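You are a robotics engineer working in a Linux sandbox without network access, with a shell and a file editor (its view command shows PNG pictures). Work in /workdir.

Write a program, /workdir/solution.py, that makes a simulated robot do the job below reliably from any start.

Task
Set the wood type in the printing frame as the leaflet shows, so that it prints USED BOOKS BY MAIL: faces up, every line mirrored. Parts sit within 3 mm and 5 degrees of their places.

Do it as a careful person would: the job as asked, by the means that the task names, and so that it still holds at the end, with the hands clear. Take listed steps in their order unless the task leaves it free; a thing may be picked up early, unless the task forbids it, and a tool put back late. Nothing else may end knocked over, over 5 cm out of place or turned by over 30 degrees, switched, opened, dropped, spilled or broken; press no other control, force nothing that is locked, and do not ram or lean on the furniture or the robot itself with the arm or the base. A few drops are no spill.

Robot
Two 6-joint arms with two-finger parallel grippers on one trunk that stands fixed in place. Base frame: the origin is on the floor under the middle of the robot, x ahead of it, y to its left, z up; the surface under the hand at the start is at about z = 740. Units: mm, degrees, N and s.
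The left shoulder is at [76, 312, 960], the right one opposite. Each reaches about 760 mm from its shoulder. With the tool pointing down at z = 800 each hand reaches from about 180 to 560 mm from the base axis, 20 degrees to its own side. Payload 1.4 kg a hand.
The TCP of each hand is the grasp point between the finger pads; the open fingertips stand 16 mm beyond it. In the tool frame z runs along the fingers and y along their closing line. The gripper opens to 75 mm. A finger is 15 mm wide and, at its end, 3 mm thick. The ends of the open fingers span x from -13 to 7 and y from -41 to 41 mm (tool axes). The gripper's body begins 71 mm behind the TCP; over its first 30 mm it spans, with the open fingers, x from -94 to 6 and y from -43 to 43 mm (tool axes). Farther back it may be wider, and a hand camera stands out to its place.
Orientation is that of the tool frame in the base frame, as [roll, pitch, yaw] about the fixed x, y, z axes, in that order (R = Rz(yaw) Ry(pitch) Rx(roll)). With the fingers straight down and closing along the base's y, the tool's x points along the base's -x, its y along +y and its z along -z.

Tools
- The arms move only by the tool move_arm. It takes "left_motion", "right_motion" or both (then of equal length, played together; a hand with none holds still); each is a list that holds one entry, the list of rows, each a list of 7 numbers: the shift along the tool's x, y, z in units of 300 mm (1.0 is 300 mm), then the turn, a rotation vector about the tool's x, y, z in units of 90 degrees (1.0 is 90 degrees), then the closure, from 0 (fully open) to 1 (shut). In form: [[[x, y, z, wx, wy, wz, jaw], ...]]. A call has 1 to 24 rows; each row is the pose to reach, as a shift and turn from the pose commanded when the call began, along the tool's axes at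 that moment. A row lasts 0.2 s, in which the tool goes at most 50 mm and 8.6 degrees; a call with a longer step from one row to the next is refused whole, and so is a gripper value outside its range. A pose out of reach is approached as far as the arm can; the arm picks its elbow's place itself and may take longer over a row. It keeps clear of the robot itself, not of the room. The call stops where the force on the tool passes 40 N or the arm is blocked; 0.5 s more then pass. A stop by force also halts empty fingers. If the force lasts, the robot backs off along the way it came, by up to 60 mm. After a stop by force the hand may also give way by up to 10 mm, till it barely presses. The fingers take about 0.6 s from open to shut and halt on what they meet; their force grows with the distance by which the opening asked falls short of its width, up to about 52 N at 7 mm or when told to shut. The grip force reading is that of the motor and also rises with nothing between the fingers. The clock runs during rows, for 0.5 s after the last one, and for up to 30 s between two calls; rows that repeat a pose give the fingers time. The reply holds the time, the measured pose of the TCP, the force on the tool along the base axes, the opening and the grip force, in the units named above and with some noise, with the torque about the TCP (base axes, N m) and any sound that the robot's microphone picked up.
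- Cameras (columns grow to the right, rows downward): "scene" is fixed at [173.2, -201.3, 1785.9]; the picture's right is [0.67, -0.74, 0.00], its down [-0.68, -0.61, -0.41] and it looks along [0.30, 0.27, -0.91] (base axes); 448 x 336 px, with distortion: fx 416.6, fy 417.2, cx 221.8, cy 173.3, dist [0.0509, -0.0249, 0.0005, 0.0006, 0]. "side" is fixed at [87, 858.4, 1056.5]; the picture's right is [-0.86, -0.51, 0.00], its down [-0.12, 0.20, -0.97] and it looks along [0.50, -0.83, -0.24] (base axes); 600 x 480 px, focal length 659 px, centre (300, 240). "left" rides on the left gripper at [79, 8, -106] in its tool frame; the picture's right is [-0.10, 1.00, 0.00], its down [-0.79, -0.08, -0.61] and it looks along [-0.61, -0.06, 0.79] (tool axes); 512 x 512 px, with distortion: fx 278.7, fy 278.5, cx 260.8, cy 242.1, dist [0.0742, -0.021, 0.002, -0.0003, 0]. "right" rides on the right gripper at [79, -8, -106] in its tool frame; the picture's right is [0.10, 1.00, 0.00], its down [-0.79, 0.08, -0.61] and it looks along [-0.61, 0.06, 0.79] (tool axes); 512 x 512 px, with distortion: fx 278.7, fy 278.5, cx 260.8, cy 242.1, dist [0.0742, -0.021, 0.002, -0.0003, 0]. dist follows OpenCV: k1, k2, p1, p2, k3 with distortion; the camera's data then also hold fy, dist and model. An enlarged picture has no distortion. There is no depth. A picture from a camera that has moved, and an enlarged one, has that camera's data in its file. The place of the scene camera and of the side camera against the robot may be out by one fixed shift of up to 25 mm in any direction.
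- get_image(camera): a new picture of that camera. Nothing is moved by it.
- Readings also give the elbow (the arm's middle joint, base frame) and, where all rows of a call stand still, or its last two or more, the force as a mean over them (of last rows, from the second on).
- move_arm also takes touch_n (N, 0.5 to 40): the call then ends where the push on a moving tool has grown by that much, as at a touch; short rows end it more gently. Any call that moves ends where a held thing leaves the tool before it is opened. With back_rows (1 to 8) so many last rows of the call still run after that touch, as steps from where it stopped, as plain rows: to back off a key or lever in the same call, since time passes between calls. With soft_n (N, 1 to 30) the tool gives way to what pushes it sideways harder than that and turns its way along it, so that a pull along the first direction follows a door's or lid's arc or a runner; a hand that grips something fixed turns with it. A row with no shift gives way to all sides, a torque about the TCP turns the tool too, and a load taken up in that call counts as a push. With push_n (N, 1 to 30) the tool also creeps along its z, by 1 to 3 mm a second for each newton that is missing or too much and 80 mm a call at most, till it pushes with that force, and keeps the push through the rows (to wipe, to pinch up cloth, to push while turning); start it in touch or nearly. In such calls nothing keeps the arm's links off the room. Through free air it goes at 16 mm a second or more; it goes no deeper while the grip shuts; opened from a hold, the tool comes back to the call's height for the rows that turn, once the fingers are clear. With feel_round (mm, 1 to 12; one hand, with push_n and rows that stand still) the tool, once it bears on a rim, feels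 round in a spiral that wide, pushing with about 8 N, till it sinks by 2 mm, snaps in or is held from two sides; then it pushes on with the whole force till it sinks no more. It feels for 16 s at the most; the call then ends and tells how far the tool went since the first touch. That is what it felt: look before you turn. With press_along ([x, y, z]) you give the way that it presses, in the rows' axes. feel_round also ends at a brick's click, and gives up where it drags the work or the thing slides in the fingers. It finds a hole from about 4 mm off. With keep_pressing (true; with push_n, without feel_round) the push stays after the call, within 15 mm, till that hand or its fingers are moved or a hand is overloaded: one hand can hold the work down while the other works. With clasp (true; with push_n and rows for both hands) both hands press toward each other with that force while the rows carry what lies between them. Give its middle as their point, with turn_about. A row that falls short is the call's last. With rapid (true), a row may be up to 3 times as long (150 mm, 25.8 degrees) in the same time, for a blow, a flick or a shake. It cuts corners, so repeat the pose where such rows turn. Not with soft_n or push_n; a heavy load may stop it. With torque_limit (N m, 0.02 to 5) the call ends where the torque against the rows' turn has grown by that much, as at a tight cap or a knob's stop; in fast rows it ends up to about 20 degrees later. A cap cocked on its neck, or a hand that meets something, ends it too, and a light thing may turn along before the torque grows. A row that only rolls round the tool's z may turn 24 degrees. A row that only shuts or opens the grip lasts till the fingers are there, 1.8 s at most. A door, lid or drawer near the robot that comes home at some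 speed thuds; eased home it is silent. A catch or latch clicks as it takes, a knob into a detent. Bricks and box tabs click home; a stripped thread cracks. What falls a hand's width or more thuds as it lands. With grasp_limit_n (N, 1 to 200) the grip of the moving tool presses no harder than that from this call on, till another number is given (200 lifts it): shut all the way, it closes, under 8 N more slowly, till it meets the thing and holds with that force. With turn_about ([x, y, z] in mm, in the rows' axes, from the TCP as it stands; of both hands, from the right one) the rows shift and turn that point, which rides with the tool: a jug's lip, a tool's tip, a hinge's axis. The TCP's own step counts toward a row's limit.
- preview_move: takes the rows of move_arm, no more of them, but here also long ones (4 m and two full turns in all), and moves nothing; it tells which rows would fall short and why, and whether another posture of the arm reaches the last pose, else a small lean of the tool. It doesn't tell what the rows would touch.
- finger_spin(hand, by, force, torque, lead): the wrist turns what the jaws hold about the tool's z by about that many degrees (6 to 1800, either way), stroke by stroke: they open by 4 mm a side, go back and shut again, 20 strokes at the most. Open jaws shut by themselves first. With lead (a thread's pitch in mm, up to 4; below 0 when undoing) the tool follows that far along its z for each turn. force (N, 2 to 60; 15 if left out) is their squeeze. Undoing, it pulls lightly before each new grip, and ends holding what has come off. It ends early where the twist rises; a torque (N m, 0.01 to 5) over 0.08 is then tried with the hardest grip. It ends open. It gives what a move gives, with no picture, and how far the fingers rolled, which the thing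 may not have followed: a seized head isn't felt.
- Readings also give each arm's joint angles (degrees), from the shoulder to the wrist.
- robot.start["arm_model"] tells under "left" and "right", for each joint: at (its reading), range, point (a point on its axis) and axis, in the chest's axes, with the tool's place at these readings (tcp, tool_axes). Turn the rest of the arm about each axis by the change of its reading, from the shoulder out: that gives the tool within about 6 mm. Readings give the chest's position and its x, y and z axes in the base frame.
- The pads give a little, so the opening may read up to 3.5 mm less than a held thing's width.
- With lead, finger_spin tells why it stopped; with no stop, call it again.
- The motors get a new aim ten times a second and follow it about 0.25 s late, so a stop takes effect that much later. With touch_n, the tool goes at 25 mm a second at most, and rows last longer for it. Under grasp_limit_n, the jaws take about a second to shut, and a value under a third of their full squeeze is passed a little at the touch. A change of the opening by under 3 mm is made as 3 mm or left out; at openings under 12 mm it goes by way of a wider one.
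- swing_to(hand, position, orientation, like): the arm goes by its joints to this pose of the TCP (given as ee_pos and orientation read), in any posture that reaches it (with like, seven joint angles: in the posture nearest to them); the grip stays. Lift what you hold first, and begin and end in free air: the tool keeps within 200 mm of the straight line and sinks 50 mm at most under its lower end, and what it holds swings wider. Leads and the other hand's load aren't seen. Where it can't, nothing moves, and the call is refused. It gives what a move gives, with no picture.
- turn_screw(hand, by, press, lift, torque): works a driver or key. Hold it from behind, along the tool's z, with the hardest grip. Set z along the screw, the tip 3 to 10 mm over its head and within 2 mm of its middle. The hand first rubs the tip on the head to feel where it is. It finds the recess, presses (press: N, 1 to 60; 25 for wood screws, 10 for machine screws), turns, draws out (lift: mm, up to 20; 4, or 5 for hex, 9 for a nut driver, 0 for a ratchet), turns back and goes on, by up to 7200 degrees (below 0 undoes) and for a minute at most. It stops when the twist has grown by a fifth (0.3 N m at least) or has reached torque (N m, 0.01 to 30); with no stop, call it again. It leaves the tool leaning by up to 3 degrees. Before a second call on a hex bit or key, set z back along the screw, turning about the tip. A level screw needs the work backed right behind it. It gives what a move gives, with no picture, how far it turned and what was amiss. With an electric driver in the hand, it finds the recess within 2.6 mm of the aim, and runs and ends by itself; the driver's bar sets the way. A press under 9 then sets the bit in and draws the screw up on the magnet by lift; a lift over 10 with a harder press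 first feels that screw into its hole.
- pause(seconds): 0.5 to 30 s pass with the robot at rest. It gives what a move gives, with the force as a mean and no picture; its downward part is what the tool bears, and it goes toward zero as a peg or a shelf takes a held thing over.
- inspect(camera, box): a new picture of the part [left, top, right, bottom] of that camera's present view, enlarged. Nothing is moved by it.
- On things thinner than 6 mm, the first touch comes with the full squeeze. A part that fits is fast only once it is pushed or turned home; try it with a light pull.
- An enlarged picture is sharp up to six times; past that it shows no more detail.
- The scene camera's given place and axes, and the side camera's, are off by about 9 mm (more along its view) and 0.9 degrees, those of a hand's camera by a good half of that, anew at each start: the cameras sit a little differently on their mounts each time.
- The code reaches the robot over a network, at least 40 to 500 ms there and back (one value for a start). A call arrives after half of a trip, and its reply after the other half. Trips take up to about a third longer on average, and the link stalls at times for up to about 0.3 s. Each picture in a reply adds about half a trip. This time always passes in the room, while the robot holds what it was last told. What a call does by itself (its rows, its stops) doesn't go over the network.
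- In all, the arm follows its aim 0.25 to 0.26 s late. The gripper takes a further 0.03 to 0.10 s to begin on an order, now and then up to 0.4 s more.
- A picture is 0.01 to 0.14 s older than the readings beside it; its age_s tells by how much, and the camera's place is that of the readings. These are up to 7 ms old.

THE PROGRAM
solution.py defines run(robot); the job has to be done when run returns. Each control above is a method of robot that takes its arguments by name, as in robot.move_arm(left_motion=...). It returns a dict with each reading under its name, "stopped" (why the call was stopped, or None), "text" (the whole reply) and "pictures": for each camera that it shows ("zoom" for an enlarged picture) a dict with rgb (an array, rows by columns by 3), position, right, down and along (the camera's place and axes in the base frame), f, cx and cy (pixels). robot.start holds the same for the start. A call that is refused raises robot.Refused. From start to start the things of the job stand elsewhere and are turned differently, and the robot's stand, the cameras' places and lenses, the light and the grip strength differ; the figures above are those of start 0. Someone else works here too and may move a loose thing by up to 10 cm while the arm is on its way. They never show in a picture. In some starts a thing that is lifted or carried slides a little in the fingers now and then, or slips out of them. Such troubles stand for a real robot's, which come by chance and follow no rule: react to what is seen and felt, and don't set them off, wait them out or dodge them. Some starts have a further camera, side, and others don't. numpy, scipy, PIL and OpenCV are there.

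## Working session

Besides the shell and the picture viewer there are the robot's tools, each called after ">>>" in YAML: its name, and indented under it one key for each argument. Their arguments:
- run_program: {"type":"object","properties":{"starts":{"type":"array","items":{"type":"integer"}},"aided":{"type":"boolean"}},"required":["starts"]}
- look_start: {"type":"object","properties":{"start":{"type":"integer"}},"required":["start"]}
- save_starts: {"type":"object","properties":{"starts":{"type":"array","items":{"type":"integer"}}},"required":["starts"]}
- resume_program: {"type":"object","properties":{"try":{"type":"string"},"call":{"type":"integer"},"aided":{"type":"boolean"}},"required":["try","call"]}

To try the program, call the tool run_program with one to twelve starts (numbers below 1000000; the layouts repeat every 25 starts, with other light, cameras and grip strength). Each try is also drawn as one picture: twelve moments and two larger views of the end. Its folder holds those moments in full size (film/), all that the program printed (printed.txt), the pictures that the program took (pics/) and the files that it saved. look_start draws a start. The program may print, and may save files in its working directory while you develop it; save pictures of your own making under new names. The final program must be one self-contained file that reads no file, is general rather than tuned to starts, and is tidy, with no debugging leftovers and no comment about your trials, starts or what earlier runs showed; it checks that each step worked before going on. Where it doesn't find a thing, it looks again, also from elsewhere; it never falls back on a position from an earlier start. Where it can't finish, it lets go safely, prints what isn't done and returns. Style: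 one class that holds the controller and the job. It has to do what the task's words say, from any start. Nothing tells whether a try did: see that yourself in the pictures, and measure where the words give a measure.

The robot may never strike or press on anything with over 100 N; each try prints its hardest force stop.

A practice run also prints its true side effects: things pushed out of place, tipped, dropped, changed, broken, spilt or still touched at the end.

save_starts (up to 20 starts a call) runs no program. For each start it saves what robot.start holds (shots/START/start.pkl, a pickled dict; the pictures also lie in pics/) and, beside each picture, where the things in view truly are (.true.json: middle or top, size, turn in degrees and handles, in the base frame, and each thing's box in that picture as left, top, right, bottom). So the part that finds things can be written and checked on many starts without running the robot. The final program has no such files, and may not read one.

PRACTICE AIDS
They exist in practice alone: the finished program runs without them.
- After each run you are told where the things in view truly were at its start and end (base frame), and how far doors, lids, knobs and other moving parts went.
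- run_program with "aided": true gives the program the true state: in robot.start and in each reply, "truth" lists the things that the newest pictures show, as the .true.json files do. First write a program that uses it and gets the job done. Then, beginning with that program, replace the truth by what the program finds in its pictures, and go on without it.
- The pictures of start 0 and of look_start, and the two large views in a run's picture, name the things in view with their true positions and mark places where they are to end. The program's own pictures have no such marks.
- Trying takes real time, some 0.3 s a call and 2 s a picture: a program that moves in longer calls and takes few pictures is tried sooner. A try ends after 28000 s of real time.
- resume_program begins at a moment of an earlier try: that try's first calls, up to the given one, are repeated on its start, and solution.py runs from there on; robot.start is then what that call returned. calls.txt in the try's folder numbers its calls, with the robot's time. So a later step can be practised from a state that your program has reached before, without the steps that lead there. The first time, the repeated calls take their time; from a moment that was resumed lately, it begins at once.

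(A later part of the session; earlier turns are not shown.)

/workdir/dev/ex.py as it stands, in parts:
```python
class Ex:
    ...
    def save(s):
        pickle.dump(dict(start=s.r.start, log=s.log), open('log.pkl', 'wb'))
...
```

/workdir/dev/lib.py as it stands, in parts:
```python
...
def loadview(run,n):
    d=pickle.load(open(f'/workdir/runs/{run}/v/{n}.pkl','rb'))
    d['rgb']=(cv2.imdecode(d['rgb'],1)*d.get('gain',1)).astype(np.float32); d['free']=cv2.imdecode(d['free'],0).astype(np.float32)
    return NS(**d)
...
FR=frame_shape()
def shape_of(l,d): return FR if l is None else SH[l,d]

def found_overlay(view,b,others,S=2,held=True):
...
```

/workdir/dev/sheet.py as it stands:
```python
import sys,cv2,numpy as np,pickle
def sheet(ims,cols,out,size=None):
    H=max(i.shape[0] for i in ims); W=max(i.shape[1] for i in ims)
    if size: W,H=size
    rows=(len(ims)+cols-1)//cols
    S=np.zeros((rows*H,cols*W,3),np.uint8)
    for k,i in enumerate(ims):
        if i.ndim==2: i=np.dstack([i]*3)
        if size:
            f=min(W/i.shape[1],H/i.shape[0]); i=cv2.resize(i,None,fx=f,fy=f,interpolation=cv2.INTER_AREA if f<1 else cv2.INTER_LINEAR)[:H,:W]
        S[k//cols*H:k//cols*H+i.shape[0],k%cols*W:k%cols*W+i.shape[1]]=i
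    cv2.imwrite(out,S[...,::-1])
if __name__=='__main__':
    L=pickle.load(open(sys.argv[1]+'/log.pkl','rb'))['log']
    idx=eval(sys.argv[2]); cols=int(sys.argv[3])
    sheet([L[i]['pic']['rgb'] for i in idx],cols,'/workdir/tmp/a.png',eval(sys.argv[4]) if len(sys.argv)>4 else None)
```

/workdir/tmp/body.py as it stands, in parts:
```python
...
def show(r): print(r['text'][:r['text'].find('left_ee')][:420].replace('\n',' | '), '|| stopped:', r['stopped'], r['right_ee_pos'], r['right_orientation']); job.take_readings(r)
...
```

```bash
cd /workdir && sed -n 330,583p src/d_blocks.py
```

```text
            block.T = self.on_table(block.T)
            self.loose.append(block)
        else:
            self.survey()

    # ------------------------------------------------------------ setting the type

    def see_row(self, arm, slot):
        """A close picture of a slot, and the frame as it shows there."""
        view = self.look(arm.name, apply(self.frame.T, [slot.x, slot.y, RIM]), 90)
        held = [NS(shape=arm.block.shape, T=self.hand(arm) @ arm.hold)] if arm.block else []
        starts = [(0, 0, 5), (0, 0, 2), (4, 0, 4), (-4, 0, 4), (0, 4, 4), (0, -4, 4)]
        guesses = [(self.frame.T @ self.frame.drift, 1.5)] + [(self.frame.T @ shift(x, y, 0), reach) for x, y, reach in starts]
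        found = best_fit(view, self.frame.shape, guesses, [4, 4, 3, .5, .5, 1], held)
        if found.score < .5 or norm(found.T[:3, 3] - self.frame.T[:3, 3]) > 9:
            raise RuntimeError("the frame is no longer where it stood")
        self.frame.drift = shift(*offset(self.frame.T, found.T)[:3])
        return view, found.T

    def see_held(self, arm, slot):
        """The frame's pose, and the held block's pose in it."""
        view, frame = self.see_row(arm, slot)
        if not self.measure_hold(arm, view, [NS(shape=self.frame.shape, T=frame)]):
            raise RuntimeError(f"the {arm.block.shape.name} block is not seen between the fingers")
        return frame, inv(frame) @ arm.block.T

    def align(self, arm, slot, seat, tolerance):
        """Look and correct till the held block is at seat in the frame. Gives the frame's pose."""
        for _ in range(6):
            frame, block = self.see_held(arm, slot)
            if (np.abs(offset(seat, block)) < tolerance).all():
                return frame
            goal = frame @ seat @ inv(arm.hold)
            if not self.reaches(arm, goal):
                break
            self.move(arm, [goal], .9, 10)
        raise RuntimeError(f"the {slot.shape.name} block cannot be brought over its slot")

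    def room(self, slot):
        """From where to where along the row there is room for a slot's block."""
        before = [s.seat[0, 3] + s.shape.width / 2 for s in slot.row[:slot.index] if s.seat is not None]
        after = [s.seat[0, 3] - s.shape.width / 2 for s in slot.row[slot.index + 1:] if s.seat is not None]
        return max([-HALF_ROW, *before]), min([HALF_ROW, *after])

    def insert(self, arm, slot):
        """Hook the block's low edge behind a long wall, swing it level, sink it and slide it up to its neighbour."""
        start, end = self.room(slot)
        clear, pushed = start + 3.5 + slot.shape.width / 2, slot.x - 4.5
        x = pushed if end - clear - slot.shape.width / 2 < 3 else clear
        if x == pushed and slot.index == 0:
            x = clear = (start + end) / 2
        sides = sorted((-1, 1), key=lambda side: self.slot_strain(arm, arm.hold, slot, side))
        sides = [side for side in sides if self.slot_strain(arm, arm.hold, slot, side) < np.inf]
        for side in (sides * 4)[:4]:
            high, low = (self.hooked(slot, side, clear, 3, z, HOOK_TILT) for z in (TRANSIT - 2, RIM + 3))
            self.travel(arm, self.frame.T @ high @ inv(arm.hold), 2)
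            frame = self.align(arm, slot, high, [2.5, 4, 4, 3, 3, 3])
            self.move(arm, [frame @ low @ inv(arm.hold)], .9, 10)
            frame = self.align(arm, slot, low, [1.5, 1.2, 1.2, 1.5, 1.2, .7])
            bite = apply(inv(arm.hold), finger_points(arm.width, 1))[:, 2].min()
            depth = max(FLOOR + .5, RIM - bite)
            if depth > RIM - 6:
                raise RuntimeError(f"the {slot.shape.name} block sits too deep between the fingers")
            steps = [(3, RIM + 3, HOOK_TILT), (3, RIM - 2.5, HOOK_TILT), (-4, RIM - 2.5, HOOK_TILT), (-4, RIM - 4, 0), (-3, depth, 0)]
            path = [frame @ self.hooked(slot, side, x, *step) @ inv(arm.hold) for step in steps for _ in range(2)]
            slot.tried, slot.presses = True, 0
            self.drive(arm, path, 5, free=False)
            frame, block = self.see_held(arm, slot)
            if apply(block, slot.shape.corners[::2])[:, 2].max() < RIM - 3:
                self.drive(arm, [frame @ shift(pushed, slot.y, depth) @ inv(arm.hold)] * 2, 4, free=False)
                self.release(arm, 4.5)
                return self.confirm_seat(arm, slot)
            self.rise(arm)
        raise RuntimeError(f"the {slot.shape.name} block does not go into its slot")

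    def press(self, slot):
        """Press a block that stands proud home with the fingertips."""
        ways = self.slot_grips(slot)
        if not ways:
            raise RuntimeError(f"the {slot.shape.name} block is out of reach")
        arm, touch = ways[0].arm, slot.seat @ shift(0, 0, BITE + TYPE_H - BODY_H) @ inv(ways[0].hold)
        slot.presses += 1
        self.grip(arm, slot.shape.depth - 14)
        self.travel(arm, shift(0, 0, 24) @ self.frame.T @ touch, 3)
        touch = self.see_row(arm, slot)[1] @ touch
        self.move(arm, [shift(0, 0, 12) @ touch], 1.5, 12)
        for depth in range(4, 29, 6):
            self.drive(arm, [shift(0, 0, -depth) @ touch], 8, free=False)
            if arm.force[2] > PRESS_N:
                break
        self.drive(arm, [shift(0, 0, 3) @ touch], 10, free=False)
        self.grip(arm, slot.shape.depth + 9)
        self.rise(arm)
        self.confirm_seat(arm, slot)

    def seat_miss(self, view, frame, slot, least=.6):
        """How far (mm, degrees) a slot's block is off its place, or None if it is not seen in its slot."""
        others = [NS(shape=forme_shape(self.bare_frame, without(self.slots, slot)), T=frame)]
        place = frame @ shift(slot.x, slot.y, FLOOR)
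        spare = self.room(slot)[1] - slot.x - slot.shape.width / 2
        guesses = [(place @ shift(gap, 0, rise), 2.5) for rise in (0, 4) for gap in (.5, 4, 7.5) if gap < max(1, spare)]
        found = best_fit(view, slot.shape, guesses, [3, .6, 2, 2, 2, 2], others)
        miss = offset(place, found.T)
        inside = (np.abs(miss - [3.5, 0, 3, 0, 0, 0]) < [5.5, 2, 5.2, 10, 10, 3]).all()
        return miss if inside and found.score > least and face_match(view, found, others) > .5 else None

    def note_seat(self, slot, miss):
        """Note that a slot is empty (None), or by how much its block is off its place."""
        slot.seat, slot.proud = None, False
        if miss is not None:
            gap = max(0, miss[0])
            slot.seat = shift(slot.x + gap, slot.y, FLOOR)
            slot.proud = apply(nudge(np.eye(4), miss), slot.shape.corners[::2])[:, 2].max() > 2 + .4 * slot.presses
            for earlier in slot.row[:slot.index]:
                if earlier.seat is not None:
                    earlier.seat[0, 3] = min(earlier.seat[0, 3], earlier.x + gap)
        self.frame.shape = forme_shape(self.bare_frame, self.slots)

    def confirm_seat(self, arm, slot):
        self.note_seat(slot, self.seat_miss(*self.see_row(arm, slot), slot))
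        if slot.seat is None:
            raise RuntimeError(f"the {slot.shape.name} block is not seen to sit in its slot")

    def look_into(self, slot):
        """Check a slot with the hands' cameras, from one side after another."""
        place, miss = apply(self.frame.T, [slot.x, slot.y, RIM]), None
        for arm in self.nearest_arms(place):
            if miss is None and self.face(arm, place, (220, 260)):
                miss = self.seat_miss(*self.see_row(arm, slot), slot)
        self.note_seat(slot, miss)

    def proofread(self):
        """Check all slots from above, and from close by those that do not look as expected."""
        self.park()
        view = self.look("scene", self.frame.T[:3, 3], 145)
        found = self.spot_frame(view, self.frame.T[:3, 3], 15, [yaw_of(self.frame.T)])
        for slot in self.slots:
            miss = self.seat_miss(view, found.T, slot, .8) if found else None
            if slot.seat is None:
                expected = miss is None and not slot.tried
            else:
                expected = miss is not None and abs(slot.x + miss[0] - slot.seat[0, 3]) < 2
            if not expected:
                self.look_into(slot)

    def unseat(self, slot):
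        """Count a slot's block among the loose ones again, so that it is taken out."""
        self.loose.append(NS(shape=slot.shape, T=self.frame.T @ slot.seat))
        self.note_seat(slot, None)

    # ------------------------------------------------------------ the job

    def due(self):
        return [slot for slot in self.slots if slot.seat is None or slot.proud]

    def advance(self, slot):
        """Make the next move toward filling slot: clear the way, regrip its block, set it or press it home."""
        if slot.proud and slot.presses < 2:
            return self.press(slot)
        if self.room(slot)[1] - slot.x < slot.shape.width / 2 + 1 or slot.proud:
            self.unseat(next(s for s in slot.row[slot.index:] if s.seat is not None))
        strays = [block for block in self.loose if self.on_frame(middle(block), 25)]
        blocks = sorted(strays, key=lambda block: -block.T[2, 3])[:1] or [b for b in self.loose if b.shape is slot.shape]
        if not blocks:
            raise RuntimeError(f"the {slot.shape.name} block is not to be seen")
        moves = [(block, self.plan(block, slot if block.shape is slot.shape and len(strays) < 2 else None)) for block in blocks]
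        block, move = min(moves, key=lambda option: option[1].cost)
        for neighbour in without(self.loose, block):
            if move.way is None and norm(middle(neighbour) - middle(block)) < 70:
                move = self.plan(neighbour, None)
                block = neighbour if move.way else block
        if move.way is None:
            raise RuntimeError(f"the {block.shape.name} block cannot be gripped")
        key = self.grip_key(block.shape, move.way.arm, move.way.hold)
        self.bad_grips[key] += 1
        if self.pick(block, move.way):
            if move.rest is None:
                self.insert(move.way.arm, slot)
            else:
                self.put_down(move.way.arm, move.rest)
        self.bad_grips[key] -= 1

    def free_hands(self):
        """Lift the hands off the work and put down what they hold."""
        for arm in self.arms.values():
            if self.holding(arm):
                self.rise(arm)
                arm.block.T = self.hand(arm) @ arm.hold
                rest = self.best_rest(arm.block, NS(arm=arm, hold=arm.hold), None)
                if rest.T is None:
                    raise RuntimeError(f"there is no place to put the {arm.block.shape.name} block down")
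                self.put_down(arm, rest.T)
            elif not arm.parked:
                arm.block = None
                self.grip(arm, max(arm.opening + 6, 24))
                self.rise(arm)

    def take_stock(self):
        """Get ready, at the start or after a mishap: free the hands, then see how everything stands."""
        self.free_hands()
        for arm in self.arms.values():
            if len(arm.tips) < 2:
                self.see_fingertips(arm)
        self.find_frame()
        if not self.frame_places:
            self.study_frame(6)
        if len(self.frame_places) < 2:
            self.fetch_frame()
            self.study_frame(4)
        else:
            self.proofread()
            if not all(self.slot_grips(slot) for slot in self.due()):
                self.fetch_frame()
        self.survey()

    def set_type(self):
        """Fill the slots in their order, put the frame back and check every block from close by."""
        for _ in range(120):
            if self.due():
                self.advance(self.due()[0])
                if not self.due():
                    self.proofread()
            elif self.returns and norm(self.way_home()) > 20:
                self.returns, self.unchecked = self.returns - 1, list(self.slots)
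                self.draw_frame(self.way_home())
            elif self.unchecked:
                self.look_into(self.unchecked[0])
                del self.unchecked[0]
            else:
                return self.park()
        raise RuntimeError("the work is not getting on")

    def work(self):
        for _ in range(MISHAPS):
            try:
                self.take_stock()
                self.set_type()
                print(f"The type is set, and the frame stands {norm(self.way_home()):.0f} mm from where it stood.")
                return
            except (RuntimeError, self.robot.Refused) as mishap:
                print(f"Taking stock again: {mishap}.")
        self.give_up()

    def give_up(self):
        try:
            self.free_hands()
            self.park()
        except (RuntimeError, self.robot.Refused) as mishap:
            print(f"The hands are not clear: {mishap}.")
        print("Not set:", ", ".join(slot.shape.name for slot in self.due()))


def run(robot):
    Typesetter(robot).work()
```

```bash
cd /workdir && cat dev/job.py dev/tl.py dev/show.py; python3 dev/tl.py 027_start11 | cut -c1-230 | head -70
```

```text
exec(open('/workdir/dev/lib.py').read())
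exec(open('/workdir/src/c_job.py').read()+open('/workdir/src/d_blocks.py').read())
def mkjob(s=0):
    return Typesetter(NS(start=pickle.load(open(f'/workdir/shots/{s}/start.pkl','rb'))))
def ckjob(run,n=None):
    j=mkjob(); vars(j).update(vars(loadck(run,n))); return j
import sys,re
run=sys.argv[1]; a,b=(int(x) for x in sys.argv[2:4]) if len(sys.argv)>3 else (0,10**6)
L=open(f'/workdir/runs/{run}/log.txt').read().split('\n'); last=''
for i,l in enumerate(L):
    if not l.startswith('['): continue
    n=int(l.split()[0][1:])
    if not a<=n<=b: continue
    t=l.split('] ',1)[1].strip(); o=None
    if t.startswith('DROP'): o=re.sub(r' +',' ',t)
    elif t.startswith('search view'): o='  search '+re.sub(r' +',' ',L[i+1].split('] ',1)[1].strip()) if '->' in L[i+1] else '  search none '+re.sub(r' +',' ',t[12:40])
    elif t.startswith('!!') and '!!' not in L[i-1]: o='  '+t[:130]
    elif t.startswith('press') or t.startswith('unseat'): o='  '+t
    elif t.startswith('identify') and 'None' not in t[:40] and n>150 and 't0.' not in t.split('score')[0] and 't1.' not in t.split('score')[0]: o='  '+re.sub(r' +',' ',t.split('} [')[0])
    if o: print(n,o)
exec(open('/workdir/dev/lib.py').read())
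from PIL import Image
import os
if os.path.exists('/workdir/tmp/show.png'): os.remove('/workdir/tmp/show.png')
run=sys.argv[1]; ims=[]; S=int(os.environ.get('S',480))
for n in sys.argv[2:]:
    k='b'
    if ':' in n: n,k=n.split(':')
    v=loadview(run,n)
    if k=='b':
        blocks=[f for f in v.fits if f[0] is not None]; frames=[f for f in v.fits if f[0] is None]
        fits=frames[-1:]+([max(blocks,key=lambda f:f[4])] if blocks else [])
    else: fits=v.fits[-int(k):] if int(k) else []
    bodies=[NS(shape=shape_of(l,d),T=T1) for l,d,T0,T1,s in fits]
    print(n,' '.join(f'{l}:{s:.2f}' for l,d,T0,T1,s in v.fits[:14]))
    im=overlay(v,bodies,S/max(v.rgb.shape[:2])); c=np.zeros((S,S,3),np.uint8); c[:im.shape[0],:im.shape[1]]=im[:S,:S]
    cv2.putText(c,str(n),(5,25),0,.9,(255,0,255),2); ims.append(c)
while len(ims)%3 and len(ims)>3: ims.append(ims[0]*0)
Image.fromarray(np.vstack([np.hstack(ims[i:i+3]) for i in range(0,len(ims),3)])).save('/workdir/tmp/show.png')
149   !! see_row RuntimeError('the frame is no longer where it stood')
193 DROP star <[350.1 71.1 790.6] y32.4 t8.8> in frame [-3.8 57.5 75.3]
195   !! insert RuntimeError('dropped star')
225   search -> {shape=star T=<[352.9 62.9 756.4] y-155.7 t25.0> score=0.88 gain=927.97}
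236 DROP star <[309.7 12.8 785.3] y141.2 t0.2> in frame [-69.4 30.6 67. ]
238   !! put_down RuntimeError('dropped star')
270   search -> {shape=star T=<[311.3 9.8 760.4] y-38.5 t2.7> score=0.94 gain=924.67}
284 DROP star <[ 438.4 -357.6 789.2] y-10.5 t9.2> in frame [-148.1 -354.6 73.9]
286   !! insert RuntimeError('dropped star')
317   search none [314.3 14.9 766.6] [star]
320   search none [314.3 14.9 766.6] [star]
322   search -> {shape=star T=<[ 428.4 -353.5 758.4] y163.8 t53.1> score=0.82 gain=1023.78}
334 DROP star <[279.3 71.1 787.1] y35.9 t0.3> in frame [-61.9 87.1 74.2]
336   !! put_down RuntimeError('dropped star')
364   identify [258.2 108. 740. ] {shape=star T=<[267. 101.1 760.6] y-128.9 t90.5> score=1.00
377 DROP star <[325.7 41.8 787. ] y-32.1 t0.2> in frame [-44.4 45.1 68.8]
379   !! put_down RuntimeError('dropped star')
404   identify [258.2 108. 740. ] {shape=star T=<[266.9 101. 760.6] y-128.5 t90.6> score=1.00
409   search -> {shape=star T=<[305.9 29. 765.7] y103.5 t88.7> score=0.77 gain=917.51}
418 DROP star <[323.2 51. 792.2] y-152.8 t25.0> in frame [-27.7 57.4 76.7]
420   !! put_down RuntimeError('dropped star')
445   identify [258.2 108. 740. ] {shape=star T=<[266.9 101. 760.7] y-128.4 t90.5> score=1.00
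450   search -> {shape=star T=<[327. 44.1 757.4] y29.7 t26.7> score=0.86 gain=952.42}
505 DROP D <[355.1 27.9 789.7] y19.6 t8.7> in frame [-22.6 18.3 74.4]
507   !! insert RuntimeError('dropped D')
525   identify [258.2 108. 740. ] {shape=star T=<[266.8 101.1 760.4] y51.1 t90.7> score=0.97
530   search -> {shape=D T=<[355.2 4.2 765.7] y-149.4 t91.1> score=1.00 gain=780.80}
551 DROP D <[369.3 54.5 811.3] y156.7 t89.9> in frame [ 1.6 51.3 89.6]
553   !! put_down RuntimeError('dropped D')
571   identify [258.2 108. 740. ] {shape=star T=<[266.7 101. 760.5] y51.3 t90.7> score=0.97
577   search -> {shape=D T=<[387.7 88.7 777.6] ty-146.2 t27.2> score=1.00 gain=1162.85}
611   identify [258.2 108. 740. ] {shape=star T=<[266.8 101.1 760.4] y51.1 t90.7> score=0.97
612   identify [364.8 180. 740. ] {shape=D T=<[372.1 183. 761.8] y-60.5 t89.3> score=0.97
642   identify [258.2 107.2 740. ] {shape=star T=<[266.8 101. 760.5] y-128.8 t90.5> score=1.00
681 DROP E <[301.6 60.5 792.8] y27.4 t9.3> in frame [-51. 73. 77.4]
683   !! insert RuntimeError('dropped E')
701   identify [259. 121.1 740. ] {shape=star T=<[265.1 106.5 760.4] y-118.6 t90.7> score=0.99
708   search none [311.2 16.4 766.7] [E]
711   search none [311.2 16.4 766.7] [E]
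713   search none [280. 67.5 760. ] [E]
716   search none [280. 67.5 760. ] [E]
781   search -> {shape=E T=<[ 574.9 -262.4 751.6] y172.3 t49.3> score=0.73 gain=694.59}
802   !! advance RuntimeError('the E block cannot be gripped')
822   identify [258.6 120. 740. ] {shape=star T=<[265.1 106.6 760.2] y61.0 t90.8> score=1.00
829   search none [312.7 16.4 766.7] [E]
832   search none [312.7 16.4 766.7] [E]
834   search none [280.8 66.8 760. ] [E]
837   search none [280.8 66.8 760. ] [E]
902   search -> {shape=E T=<[ 588.2 -263.7 762. ] y-71.3 t106.9> score=0.55 gain=668.17}
906   search -> {shape=E T=<[ 570.4 -260.8 749.7] y-161.0 t75.4> score=0.61 gain=779.56}
912   search -> {shape=E T=<[ 587.5 -261.3 753.2] y-84.0 t95.4> score=0.49 gain=616.29}
917   search none [ 577.6 -259.8 752.3] [E] {
917   !! sight RuntimeError('the E block is no longer where it lay')
937   identify [259. 120.8 740. ] {shape=star T=<[265.1 106.7 760.4] y61.0 t90.6> score=0.99
944   search none [312.7 16.4 766.8] [E]
947   search none [312.7 16.4 766.8] [E]
949   search none [279.2 67.5 760. ] [E]
952   search none [279.2 67.5 760. ] [E]
1015   search -> {shape=E T=<[ 587.5 -260.1 751.1] y-9.8 t82.6> score=0.69 gain=702.27}
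1020   search -> {shape=E T=<[ 586.3 -262.6 763.1] ty-3.0 t10.4> score=0.84 gain=1824.51}
1051   identify [259.4 120.8 740. ] {shape=star T=<[265.1 106.6 760.3] y61.1 t90.7> score=0.99
1090   identify [255.6 111. 740. ] {shape=star T=<[265.2 106.6 760. ] y-118.9 t90.8> score=1.00
1122   identify [249.6 176.6 740. ] {shape=star T=<[249.8 184.5 762.6] y-91.3 t89.5> score=1.00
1155   identify [249.2 176.2 740. ] {shape=star T=<[249.7 184.4 762.8] y-91.4 t89.7> score=1.00
1156   identify [ 331. -234.8 740. ] {shape=E T=<[ 331.6 -223.4 761.6] y-0.3 t91.6> score=0.92
1160   search -> {shape=E T=<[ 338.3 -234.9 756.2] y-88.9 t85.1> score=0.85 gain=511.32}
1163   search -> {shape=E T=<[ 318.1 -239.4 763. ] y97.2 t91.6> score=0.92 gain=1021.88}
1166   search -> {shape=E T=<[ 336.5 -236.1 758.2] y89.5 t86.5> score=0.94 gain=513.84}
1169   search -> {shape=E T=<[ 336.6 -236.1 759.1] y90.9 t89.9> score=1.00 gain=621.93}
1181 DROP E <[317.8 22. 809.6] y-22.9 t89.7> in frame [-52.3 47.6 89.7]
```

```bash
cd /workdir && python3 dev/tl.py 027_start9 | cut -c1-200 | head -90; ls runs
```

```text
143   !! drive RuntimeError('the left arm stopped: stopped in row 15 (left hand): the held thing left the tool; the commanded pose is no
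169   search -> {shape=star T=<[340.2 81.4 757.5] y167.3 t31.5> score=0.90 gain=949.42}
276 DROP S <[307.7 58.5 791.3] y-13.1 t8.9> in frame [-80.6 39.1 75.9]
278   !! insert RuntimeError('dropped S')
303   search -> {shape=S T=<[317.4 47. 776.5] ty1.4 t17.1> score=0.68 gain=515.16}
307   search -> {shape=S T=<[331.5 44. 770.3] y100.5 t109.7> score=0.60 gain=520.78}
310   search -> {shape=S T=<[319.5 56.5 764.8] y18.8 t91.1> score=0.65 gain=576.37}
313   search -> {shape=S T=<[324.1 43.4 769.6] ty70.2 t47.8> score=0.76 gain=610.38}
313   !! advance RuntimeError('the S block cannot be gripped')
339   search -> {shape=S T=<[316.4 39.5 762.7] y176.0 t47.8> score=0.46 gain=557.59}
344   search -> {shape=S T=<[315.1 33.2 759.9] y167.6 t31.1> score=0.82 gain=543.87}
356 DROP S <[462.3 9.6 786.4] y-6.9 t0.2> in frame [82.1 35.1 66.2]
358   !! put_down RuntimeError('dropped S')
385   search -> {shape=S T=<[463.6 8.9 760. ] y-6.8 t0.9> score=0.91 gain=340.20}
503 DROP large S <[395.7 20. 791.4] y-12.2 t8.6> in frame [13.5 19.7 76.1]
505   !! insert RuntimeError('dropped large S')
528   search -> {shape=large S T=<[398.5 22.7 761.6] y-11.9 t34.6> score=0.95 gain=612.84}
557 DROP large S <[368.3 67.5 791.1] y0.3 t9.1> in frame [-22.4 60. 75.8]
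559   !! insert RuntimeError('dropped large S')
595   search -> {shape=large S T=<[367.7 66.6 770.3] y0.8 t0.3> score=0.92 gain=792.06}
599   search none [416.2 31.6 767.4] [E]
602   search none [416.2 31.6 767.4] [E]
605   search none [443.5 498.4 760. ] [E]
607   search none [443.5 566.6 760. ] [E]
609   search none [505. 498.4 760. ] [E]
675   search none [505. 566.6 760. ] [E]
678   search none [ 612.2 -562.5 760. ] [E]
680   search none [ 663.2 -562.5 760. ] [E]
683   search none [441.9 466.9 760. ] [E]
685   search -> {shape=E T=<[473.7 404.8 769.9] ty92.1 t17.8> score=1.00 gain=43.00}
686   unseat slot(S,9,59)
696 DROP large S <[428.2 92.4 788.9] y90.9 t0.6> in frame [ 30.3 100.6 69.9]
698   !! put_down RuntimeError('dropped large S')
721   identify [431.5 141. 740. ] {shape=large S T=<[436.3 131.4 756.3] y-59.8 t91.2> score=0.91
752   identify [379. 196.5 740. ] {shape=large S T=<[377.6 185.7 758.3] y90.5 t91.2> score=0.99
758   search -> {shape=large S T=<[372.2 207.5 758.4] y79.8 t90.0> score=0.85 gain=1478.17}
765   search -> {shape=large S T=<[375.8 200.8 765. ] ty-73.7 t24.7> score=0.94 gain=1935.93}
770   search -> {shape=large S T=<[372.2 188. 757.6] y91.7 t90.0> score=0.85 gain=1239.27}
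776   search none [372.6 198. 758.1] [large S
776   !! sight RuntimeError('the large S block is no longer where it lay')
795   identify [379. 196.5 740. ] {shape=large S T=<[377.6 185.7 758.2] y90.6 t91.2> score=0.99
800   search -> {shape=large S T=<[372.3 207.5 758.4] y80.0 t90.0> score=0.85 gain=1474.08}
810 DROP large S <[350.1 61.8 802.8] y103.3 t90.3> in frame [-30.7 45.6 80.2]
812   !! put_down RuntimeError('dropped large S')
846   search -> {shape=large S T=<[358.3 52.2 766.5] y118.4 t80.4> score=1.00 gain=1024.09}
850   search none [437.9 498.4 760. ] [E]
852   search none [437.9 566.6 760. ] [E]
854   !! drive RuntimeError('the right arm stopped: stopped in row 18 (right hand): the force on the tool passed its limit at 40 N (the 
890   search -> {shape=large S T=<[358.4 54.8 774.8] y90.7 t81.7> score=0.76 gain=1224.28}
895   search -> {shape=D T=<[351.8 63.2 746.4] y-12.0 t8.2> score=0.63 gain=226.98}
897   search none [437.5 498.4 760. ] [E]
899   search none [437.5 566.6 760. ] [E]
901   search none [502. 498.4 760. ] [E]
965   search none [502. 566.6 760. ] [E]
967   !! drive RuntimeError('the right arm stopped: stopped in row 18 (right hand): the force on the tool passed its limit at 40 N (the 
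1006   search -> {shape=large S T=<[359.4 55.2 773.3] y-90.1 t82.5> score=0.69 gain=1201.96}
1011   search none [434.1 497.2 760. ] [D,E]
1013   search none [434.1 566.2 760. ] [D,E]
1015   search none [500.9 497.2 760. ] [D,E]
1080   !! drive RuntimeError('the right arm stopped: stopped in row 16 (right hand): the force on the tool passed its limit at 50 N (the 
1116   search -> {shape=large S T=<[359.4 55. 773.1] y90.1 t82.4> score=0.71 gain=1205.01}
1121   search none [438.6 497.2 760. ] [D,E]
1123   search none [438.6 566.2 760. ] [D,E]
1125   search none [502.4 497.2 760. ] [D,E]
1194   !! drive RuntimeError('the right arm stopped: stopped in row 16 (right hand): the force on the tool passed its limit at 49 N (the 
1230   search -> {shape=large S T=<[358.8 54.5 773.9] y89.7 t82.3> score=0.74 gain=1223.63}
1235   search none [438.6 496.1 760. ] [D,E]
1237   search none [438.6 565.9 760. ] [D,E]
1239   search none [502.4 496.1 760. ] [D,E]
1306   search none [502.4 565.9 760. ] [D,E]
1308   search none [475.2 348.8 760. ] [D,E]
1310   search none [438.5 471. 760. ] [D,E]
1312   search none [476. 422.2 760. ] [D,E]
1314   search none [470.8 447.8 760. ] [D,E]
1316   search -> {shape=E T=<[560. 266. 766.] ty85.2 t54.0> score=1.00 gain=61.47}
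1318   search none [497. 471. 760.] [D,E]
1320   search none [522.5 545.2 760. ] [D,E]
1322   search none [635.8 632.2 760. ] [D,E]
1325   search -> {shape=D T=<[ 567.1 -248.1 763.4] y-96.3 t84.4> score=0.89 gain=133.47}
1328   !! drive RuntimeError('the right arm stopped: stopped in row 12 (right hand): the force on the tool passed its limit at 40 N (the 
1363   search -> {shape=large S T=<[358.8 55.5 774.4] y89.3 t82.9> score=0.72 gain=1221.59}
1367   search -> {shape=D T=<[350. 64.1 745.8] y-12.3 t5.2> score=0.75 gain=220.72}
1371   search none [428.5 496.1 760. ] [E]
1373   search none [428.5 565.9 760. ] [E]
1375   search none [499. 496.1 760. ] [E]
1441   search none [499. 565.9 760. ] [E]
1443   search -> {shape=E T=<[476. 317.6 768. ] ty92.8 t27.1> score=0.94 gain=37.38}
1445   search none [439.6 469.9 760. ] [E]
1447   search none [455.4 447.8 760. ] [E]
1449   search none [475.2 422.2 760. ] [E]
002_start0
003_start1
004_start0
005_start0
006_start0
007_start0
008_start0
009_start0
010_start1
011_start1
012_start1
013_start1
014_start1
015_start1
016_start1
017_start1
018_start1
019_start0
019_start1
020_start0
020_start1
020_start2
020_start3
021_start3
022_start3
022_start4
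022_start5
022_start6
022_start7
022_start8
023_start3
024_start3
025_start5
026_start6
027_start10
027_start11
027_start8
027_start9
```

```bash
cd /workdir && cat dev/lib.py; S=420 python3 dev/show.py 027_start9 303:0 307:0 310:0 313:0 758:0 765:0 770:0 776:0 890:0
```

```text
import sys,time,pickle,glob; sys.path.insert(0,'/workdir/dev')
for f in ('a_geom','b_vision'): exec(open(f'/workdir/src/{f}.py').read())
from sheet import sheet
np.set_printoptions(precision=2,suppress=True,linewidth=200)
def overlay(view, bodies, S=1.5, others=(), held=False):
    im=cv2.resize(np.clip(view.rgb*(.6+.4*view.free[...,None]),0,255).astype(np.uint8),None,fx=S,fy=S,interpolation=cv2.INTER_CUBIC)
    for b in bodies:
        if b is None: continue
        e=visible_edges(view,b,[o for o in [*others,*bodies] if o is not b and o is not None],True)
        for u in project(view,apply(b.T,e.points)):
            cv2.circle(im,tuple(np.round(((u+.5)*S-.5)*16).astype(int).tolist()),14,(0,255,0),-1,shift=4)
    return im
def readT(r,h): return pose(Rotation.from_euler('xyz', r[h + '_orientation'], degrees=True).as_matrix(), r[h + '_ee_pos'])
SH={}
for y,d,ls,ws in LINES:
    for l,w in zip(ls,ws): SH[l,d]=block_shape(l,w,d)
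def loadview(run,n):
    d=pickle.load(open(f'/workdir/runs/{run}/v/{n}.pkl','rb'))
    d['rgb']=(cv2.imdecode(d['rgb'],1)*d.get('gain',1)).astype(np.float32); d['free']=cv2.imdecode(d['free'],0).astype(np.float32)
    return NS(**d)
def loadck(run,n=None):
    if n is None: n=max(int(f.split('_')[-1][:-4]) for f in glob.glob(f'/workdir/runs/{run}/ck_*.pkl'))
    import gzip; fn=f'/workdir/runs/{run}/ck_{n}.pkl'
    return NS(**pickle.load((gzip.open if open(fn,'rb').read(1)==b'\x1f' else open)(fn,'rb')))
FR=frame_shape()
def shape_of(l,d): return FR if l is None else SH[l,d]

def found_overlay(view,b,others,S=2,held=True):
    im=cv2.resize(np.clip(view.rgb*1.3,0,255).astype(np.uint8),None,fx=S,fy=S,interpolation=cv2.INTER_CUBIC)
    e=visible_edges(view,b,others,held); uv=project(view,apply(b.T,e.points)); way,w,plain=find_edges(view,uv,e,2)
    scale=view.f/norm(b.T[:3,3]-view.T[:3,3])
    for u,wa,ww,p in zip(uv,way,w,plain):
        col=(0,0,255) if p else (0,255,0) if abs(wa)<max(1,.35*scale) and ww>.25 else (255,255,0) if ww>.25 else (255,0,0)
        cv2.circle(im,tuple(np.round(((u+.5)*S-.5)*16).astype(int).tolist()),24,col,-1,shift=4)
    return im
303 None:0.77 S:0.15 S:0.30 S:0.16 S:0.16 S:0.41 S:0.43 S:0.48 S:0.48 S:0.45 S:0.47 S:0.45 S:0.52 S:0.30
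307 S:0.15 S:0.15 None:0.69 S:0.47 S:0.47 S:0.44 S:0.44 S:0.35 S:0.33 S:0.33 S:0.31 S:0.53 S:0.43 S:0.65
310 S:0.63 S:0.60 None:0.75 S:0.67 S:0.69 S:0.65 S:0.63 S:0.40 S:0.39 S:0.44 S:0.41 S:0.56 S:0.42 S:0.60
313 S:0.14 S:0.15 None:0.76 S:0.57 S:0.57 S:0.52 S:0.53 S:0.76 S:0.76 S:0.76 S:0.76 S:0.49 S:0.52 S:0.47
758 S:0.68 S:0.67 None:0.00 S:0.82 S:0.85 S:0.82 S:0.82 S:0.83 S:0.84 S:0.84 S:0.85 S:0.55 S:0.72 S:0.62
765 S:0.10 S:0.08 None:0.00 S:0.52 S:0.51 S:0.52 S:0.51 S:0.50 S:0.50 S:0.50 S:0.51 S:0.67 S:0.67 S:0.68
770 S:0.12 S:0.12 None:0.00 S:0.84 S:0.85 S:0.77 S:0.74 S:0.58 S:0.58 S:0.58 S:0.59 S:0.56 S:0.56 S:0.55
776 S:0.32 None:0.53 S:0.48 S:0.46 S:0.45 S:0.45 S:0.18 S:0.18 S:0.11 S:0.10 S:0.21 S:0.21 S:0.25 S:0.24
890 None:0.66 S:0.73 S:0.76 S:0.71 S:0.75 S:0.60 S:0.60 S:0.34 S:0.38 S:0.61 S:0.59 S:0.25 S:0.40 S:0.51
```

View /workdir/tmp/show.png

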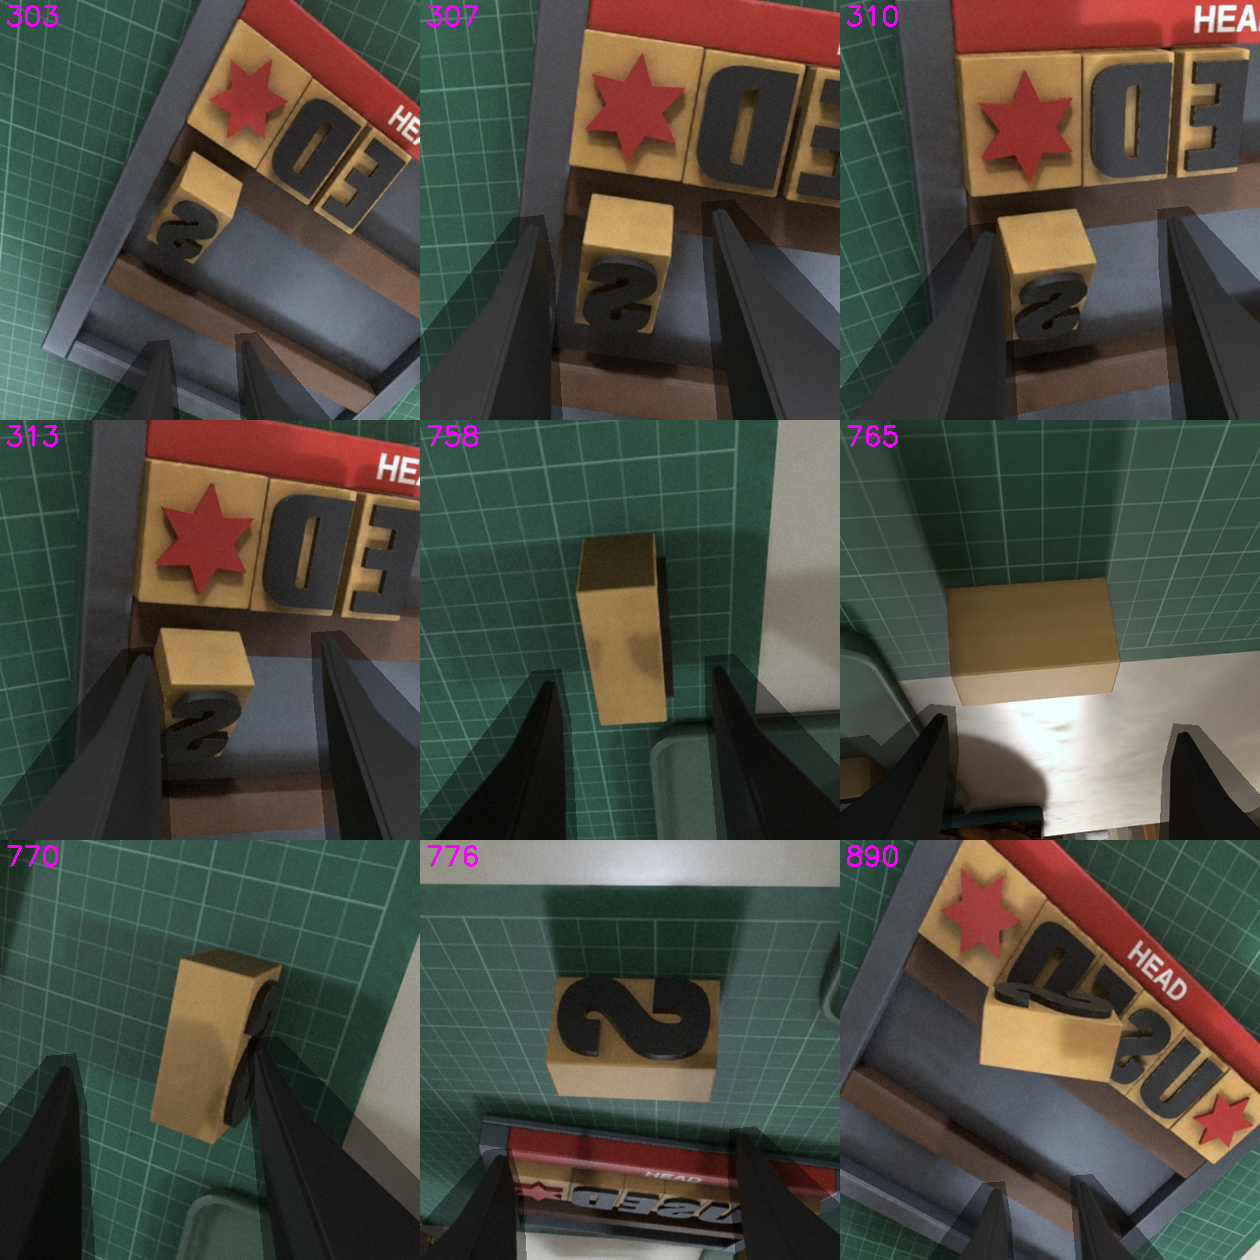

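```bash
cd /workdir && grep -n "^\[1[34][0-9] " runs/027_start11/log.txt | cut -c1-220 | tail -32; S=560 python3 dev/show.py 027_start11 149:1 1020:0 781:0
```

```text
253:[138 264s]   grip left (0, 20) 35.4 18.0
254:[139 266s]   drive left 1 <[368.3 189.2 811.1] ty-30.3 t0.2> miss [-0.8 -0.3 -3.4] [ 0.1  0.1 -0. ] lead [ 0.5 -0.7  3.7  0.  -0.  -0.3] F [0.2, -0.5, -0.5] w 35.4
255:[139 266s]   -> True
256:[139 266s]  CK insert
257:[139 266s]  insert left slot(star,-67,59)
258:[140 270s]   drive left 14 <[297.5  35.1 811.5] ty30.6 t9.0> miss [-0.2 -1.3  3.2] [ 0.1  0.1 -0.4] lead [ 0.8  0.6  0.4 -0.1 -0.1  0.1] F [-0.6, 0.4, 0.0] w 35.4
259:[141 272s]   drive left 1 <[297.5  35.1 811.5] ty30.6 t9.0> miss [-0.4  0.1 -0.4] [0.1 0.1 0. ] lead [ 1.1  0.5  0.8 -0.2 -0.2  0.1] F [0.6, 0.1, -0.5] w 35.4
260:[141 272s]   align left slot(star,-67,59) <[-63.5  61.1  46.8] y0.0 t9.0> [2.50,4,4,3,..]
261:[142 272s]      look left [295.5  35.6 759. ] 90 f 472
262:[142 272s]     row [-1.   3.1 -0.9 -0.1  0.3 -0.3] 0.69 7
263:[142 272s]     hold [  1.7  -0.3 -25.1  -0.2   1.7  -0. ] score 0.92 8
264:[142 272s]    held [ 3.4 -0.9 39.9  9.   1.4  0.4]
265:[142 272s]    -> <[380.5  21.4 739.2] y30.4 t0.4>
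266:[143 274s]   drive left 1 <[294.8  37.8 789. ] ty30.2 t9.2> miss [1.8 0.8 1.3] [-0.2 -0.1  0.2] lead [-0.6 -0.3 -0.5 -0.  -0.1 -0.2] F [-0.8, 0.6, 0.4] w 35.4
267:[144 275s]   drive left 1 <[294.8  37.8 789. ] ty30.2 t9.2> miss [-1.7  0.4 -1.8] [-0.1 -0.   0.1] lead [ 1.  -0.7  1.4  0.1 -0.1 -0.3] F [0.8, -0.4, -0.6] w 35.4
268:[145 276s]   drive left 1 <[294.8  37.8 789. ] ty30.2 t9.2> miss [ 0.5 -0.9  0.4] [-0.3 -0.  -0.3] lead [ 0.6  0.2  1.   0.3 -0.1  0. ] F [-0.9, 0.3, -0.6] w 35.4
269:[146 278s]   drive left 1 <[294.8  37.8 789. ] ty30.2 t9.2> miss [0.4 0.  0.4] [ 0.2 -0.1  0.2] lead [ 0.2  0.2  0.5  0.1  0.  -0.2] F [-0.3, 0.7, 0.5] w 35.4
270:[146 278s]   align left slot(star,-67,59) <[-63.5  61.1  24.8] y0.0 t9.0> [1.50,1.20,1.20,1.50,..]
271:[147 278s]      look left [295.5  35.6 759. ] 90 f 428
272:[147 278s]     row [-2.2  2.9 -0.4 -0.   0.3 -0.4] 0.54 7
273:[147 278s]     hold [  1.1   0.1 -23.9   0.1   1.    0.1] score 0.87 23
274:[147 278s]    held [ 4.3  2.7 19.   9.4 -0.7  0.4]
275:[147 278s]    -> <[379.6  20.7 739.7] y30.2 t0.3>
276:[148 283s]   drive left 10 <[295.7  35.8 775.1] ty30.1 t0.8> miss [-0.6  1.1  1.1] [ 0.5  0.2 -0.1] lead [ 0.2  0.2  0.5  0.1  0.  -0.2] F [-0.2, 0.2, 4.3] w 35.4
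277:[149 283s]     look left [295.5  35.6 759. ] 90 f 405
278:[149 283s]     !! see_row RuntimeError('the frame is no longer where it stood')
279:[149 283s]    !! see_held RuntimeError('the frame is no longer where it stood')
280:[149 283s]   !! insert RuntimeError('the frame is no longer where it stood')
281:[149 283s]  !! advance RuntimeError('the frame is no longer where it stood')
282:[149 283s] CK take_stock
283:[149 283s] take_stock
284:[149 283s]  free_hands
149 None:0.49 None:0.46 None:0.46 None:0.24 None:0.46 None:0.46 None:0.38
1020 E:0.19 E:0.18 None:0.00 E:0.83 E:0.82 E:0.83 E:0.82 E:0.77 E:0.78 E:0.77 E:0.78 E:0.81 E:0.81 E:0.81
781 None:0.00 E:0.61 E:0.64 E:0.62 E:0.63 E:0.63 E:0.64 E:0.62 E:0.64 E:0.70 E:0.73 E:0.48 E:0.47 E:0.48
```

View /workdir/tmp/show.png

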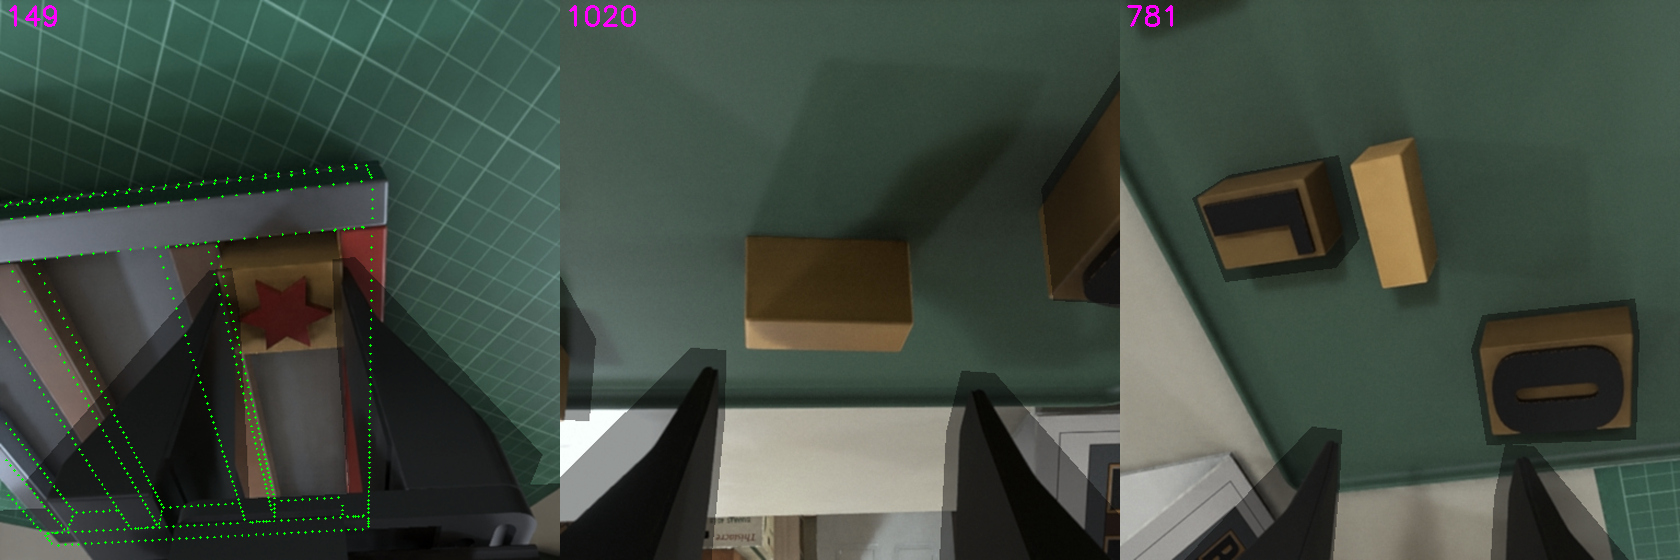

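```bash
cd /workdir && cat > dev/t42.py <<'E'
exec(open('/workdir/dev/job.py').read())
from PIL import Image
ims=[]
for n in (142,147,149):
    v=loadview('027_start11',n)
    fr=[f for f in v.fits if f[0] is None]; b=max(fr,key=lambda f:f[4])
    held=[NS(shape=shape_of(l,d),T=T) for l,d,T in v.last[1] if l] if n==149 else [NS(shape=shape_of(*v.fits[-1][:2]),T=v.fits[-1][3])]
    print(n,[round(float(f[4]),2) for f in fr],v.rgb.shape,v.gain)
    im=found_overlay(v,NS(shape=FR,T=b[3]),held,S=620/v.rgb.shape[0],held=False); c=np.zeros((620,620,3),np.uint8); c[:im.shape[0],:im.shape[1]]=im[:620,:620]; ims.append(c)
Image.fromarray(np.hstack(ims)).save('/workdir/tmp/show.png')
E
python3 dev/t42.py
```

```text
142 [0.23, 0.69, 0.23, 0.46, 0.69, 0.69, 0.2] (512, 512, 3) [1.02 1.   1.02]
147 [0.54, 0.53, 0.23, 0.29, 0.53, 0.54, 0.17] (512, 512, 3) [1.02 1.   1.02]
149 [0.49, 0.46, 0.46, 0.24, 0.46, 0.46, 0.38] (512, 512, 3) [1.02 1.   1.02]
```

View /workdir/tmp/show.png

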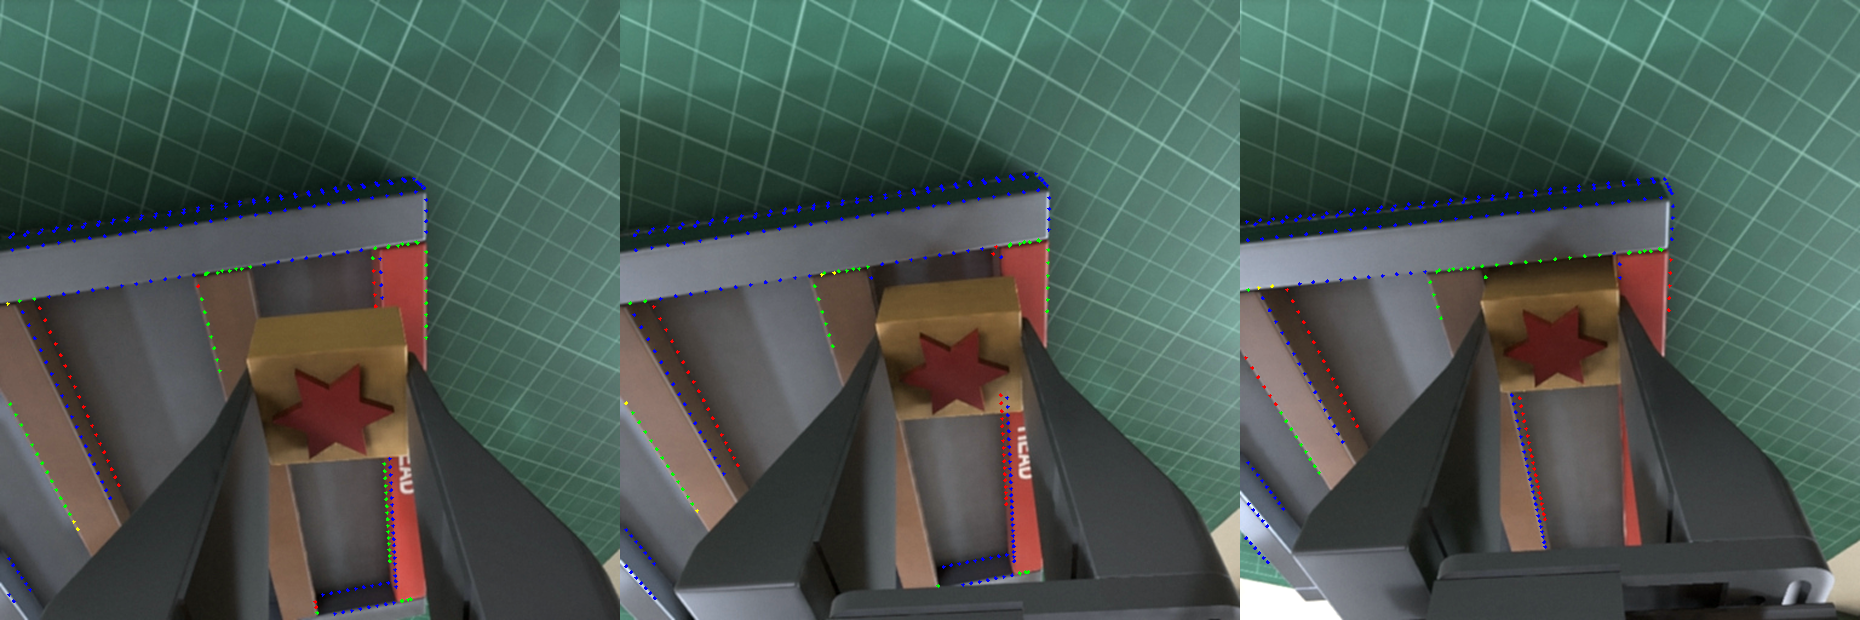

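```bash
cd /workdir && for r in 020_start0 020_start1 020_start2 020_start3 022_start4 022_start5 022_start6 022_start7 022_start8 027_start8 027_start9 027_start10 027_start11; do echo -n "$r: "; grep -h " row \[" runs/$r/log.txt | sed 's/.*\] //' | awk '{print $1}' | sort -n | head -8 | tr '\n' ' '; grep -c " row \[" runs/$r/log.txt; done
```

```text
020_start0: 0.62 0.62 0.62 0.63 0.64 0.67 0.67 0.68 95
020_start1: 0.59 0.69 0.71 0.71 0.77 0.78 0.78 0.78 87
020_start2: 0.58 0.59 0.64 0.65 0.65 0.66 0.67 0.68 80
020_start3: 0.69 0.75 0.78 0.78 0.78 0.78 0.78 0.78 87
022_start4: 0.61 0.62 0.63 0.63 0.63 0.63 0.63 0.64 84
022_start5: 0.58 0.66 0.71 0.72 0.72 0.73 0.73 0.73 78
022_start6: 0.65 0.68 0.69 0.69 0.7 0.7 0.7 0.71 86
022_start7: 0.57 0.6 0.62 0.62 0.63 0.66 0.67 0.69 133
022_start8: 0.57 0.59 0.6 0.61 0.62 0.63 0.64 0.64 93
027_start8: 0.62 0.65 0.66 0.66 0.68 0.69 0.69 0.69 104
027_start9: 0.61 0.62 0.63 0.64 0.65 0.65 0.65 0.65 125
027_start10: 0.64 0.74 0.81 0.87 4
027_start11: 0.54 0.63 0.66 0.67 0.68 0.69 0.69 0.69 104
```

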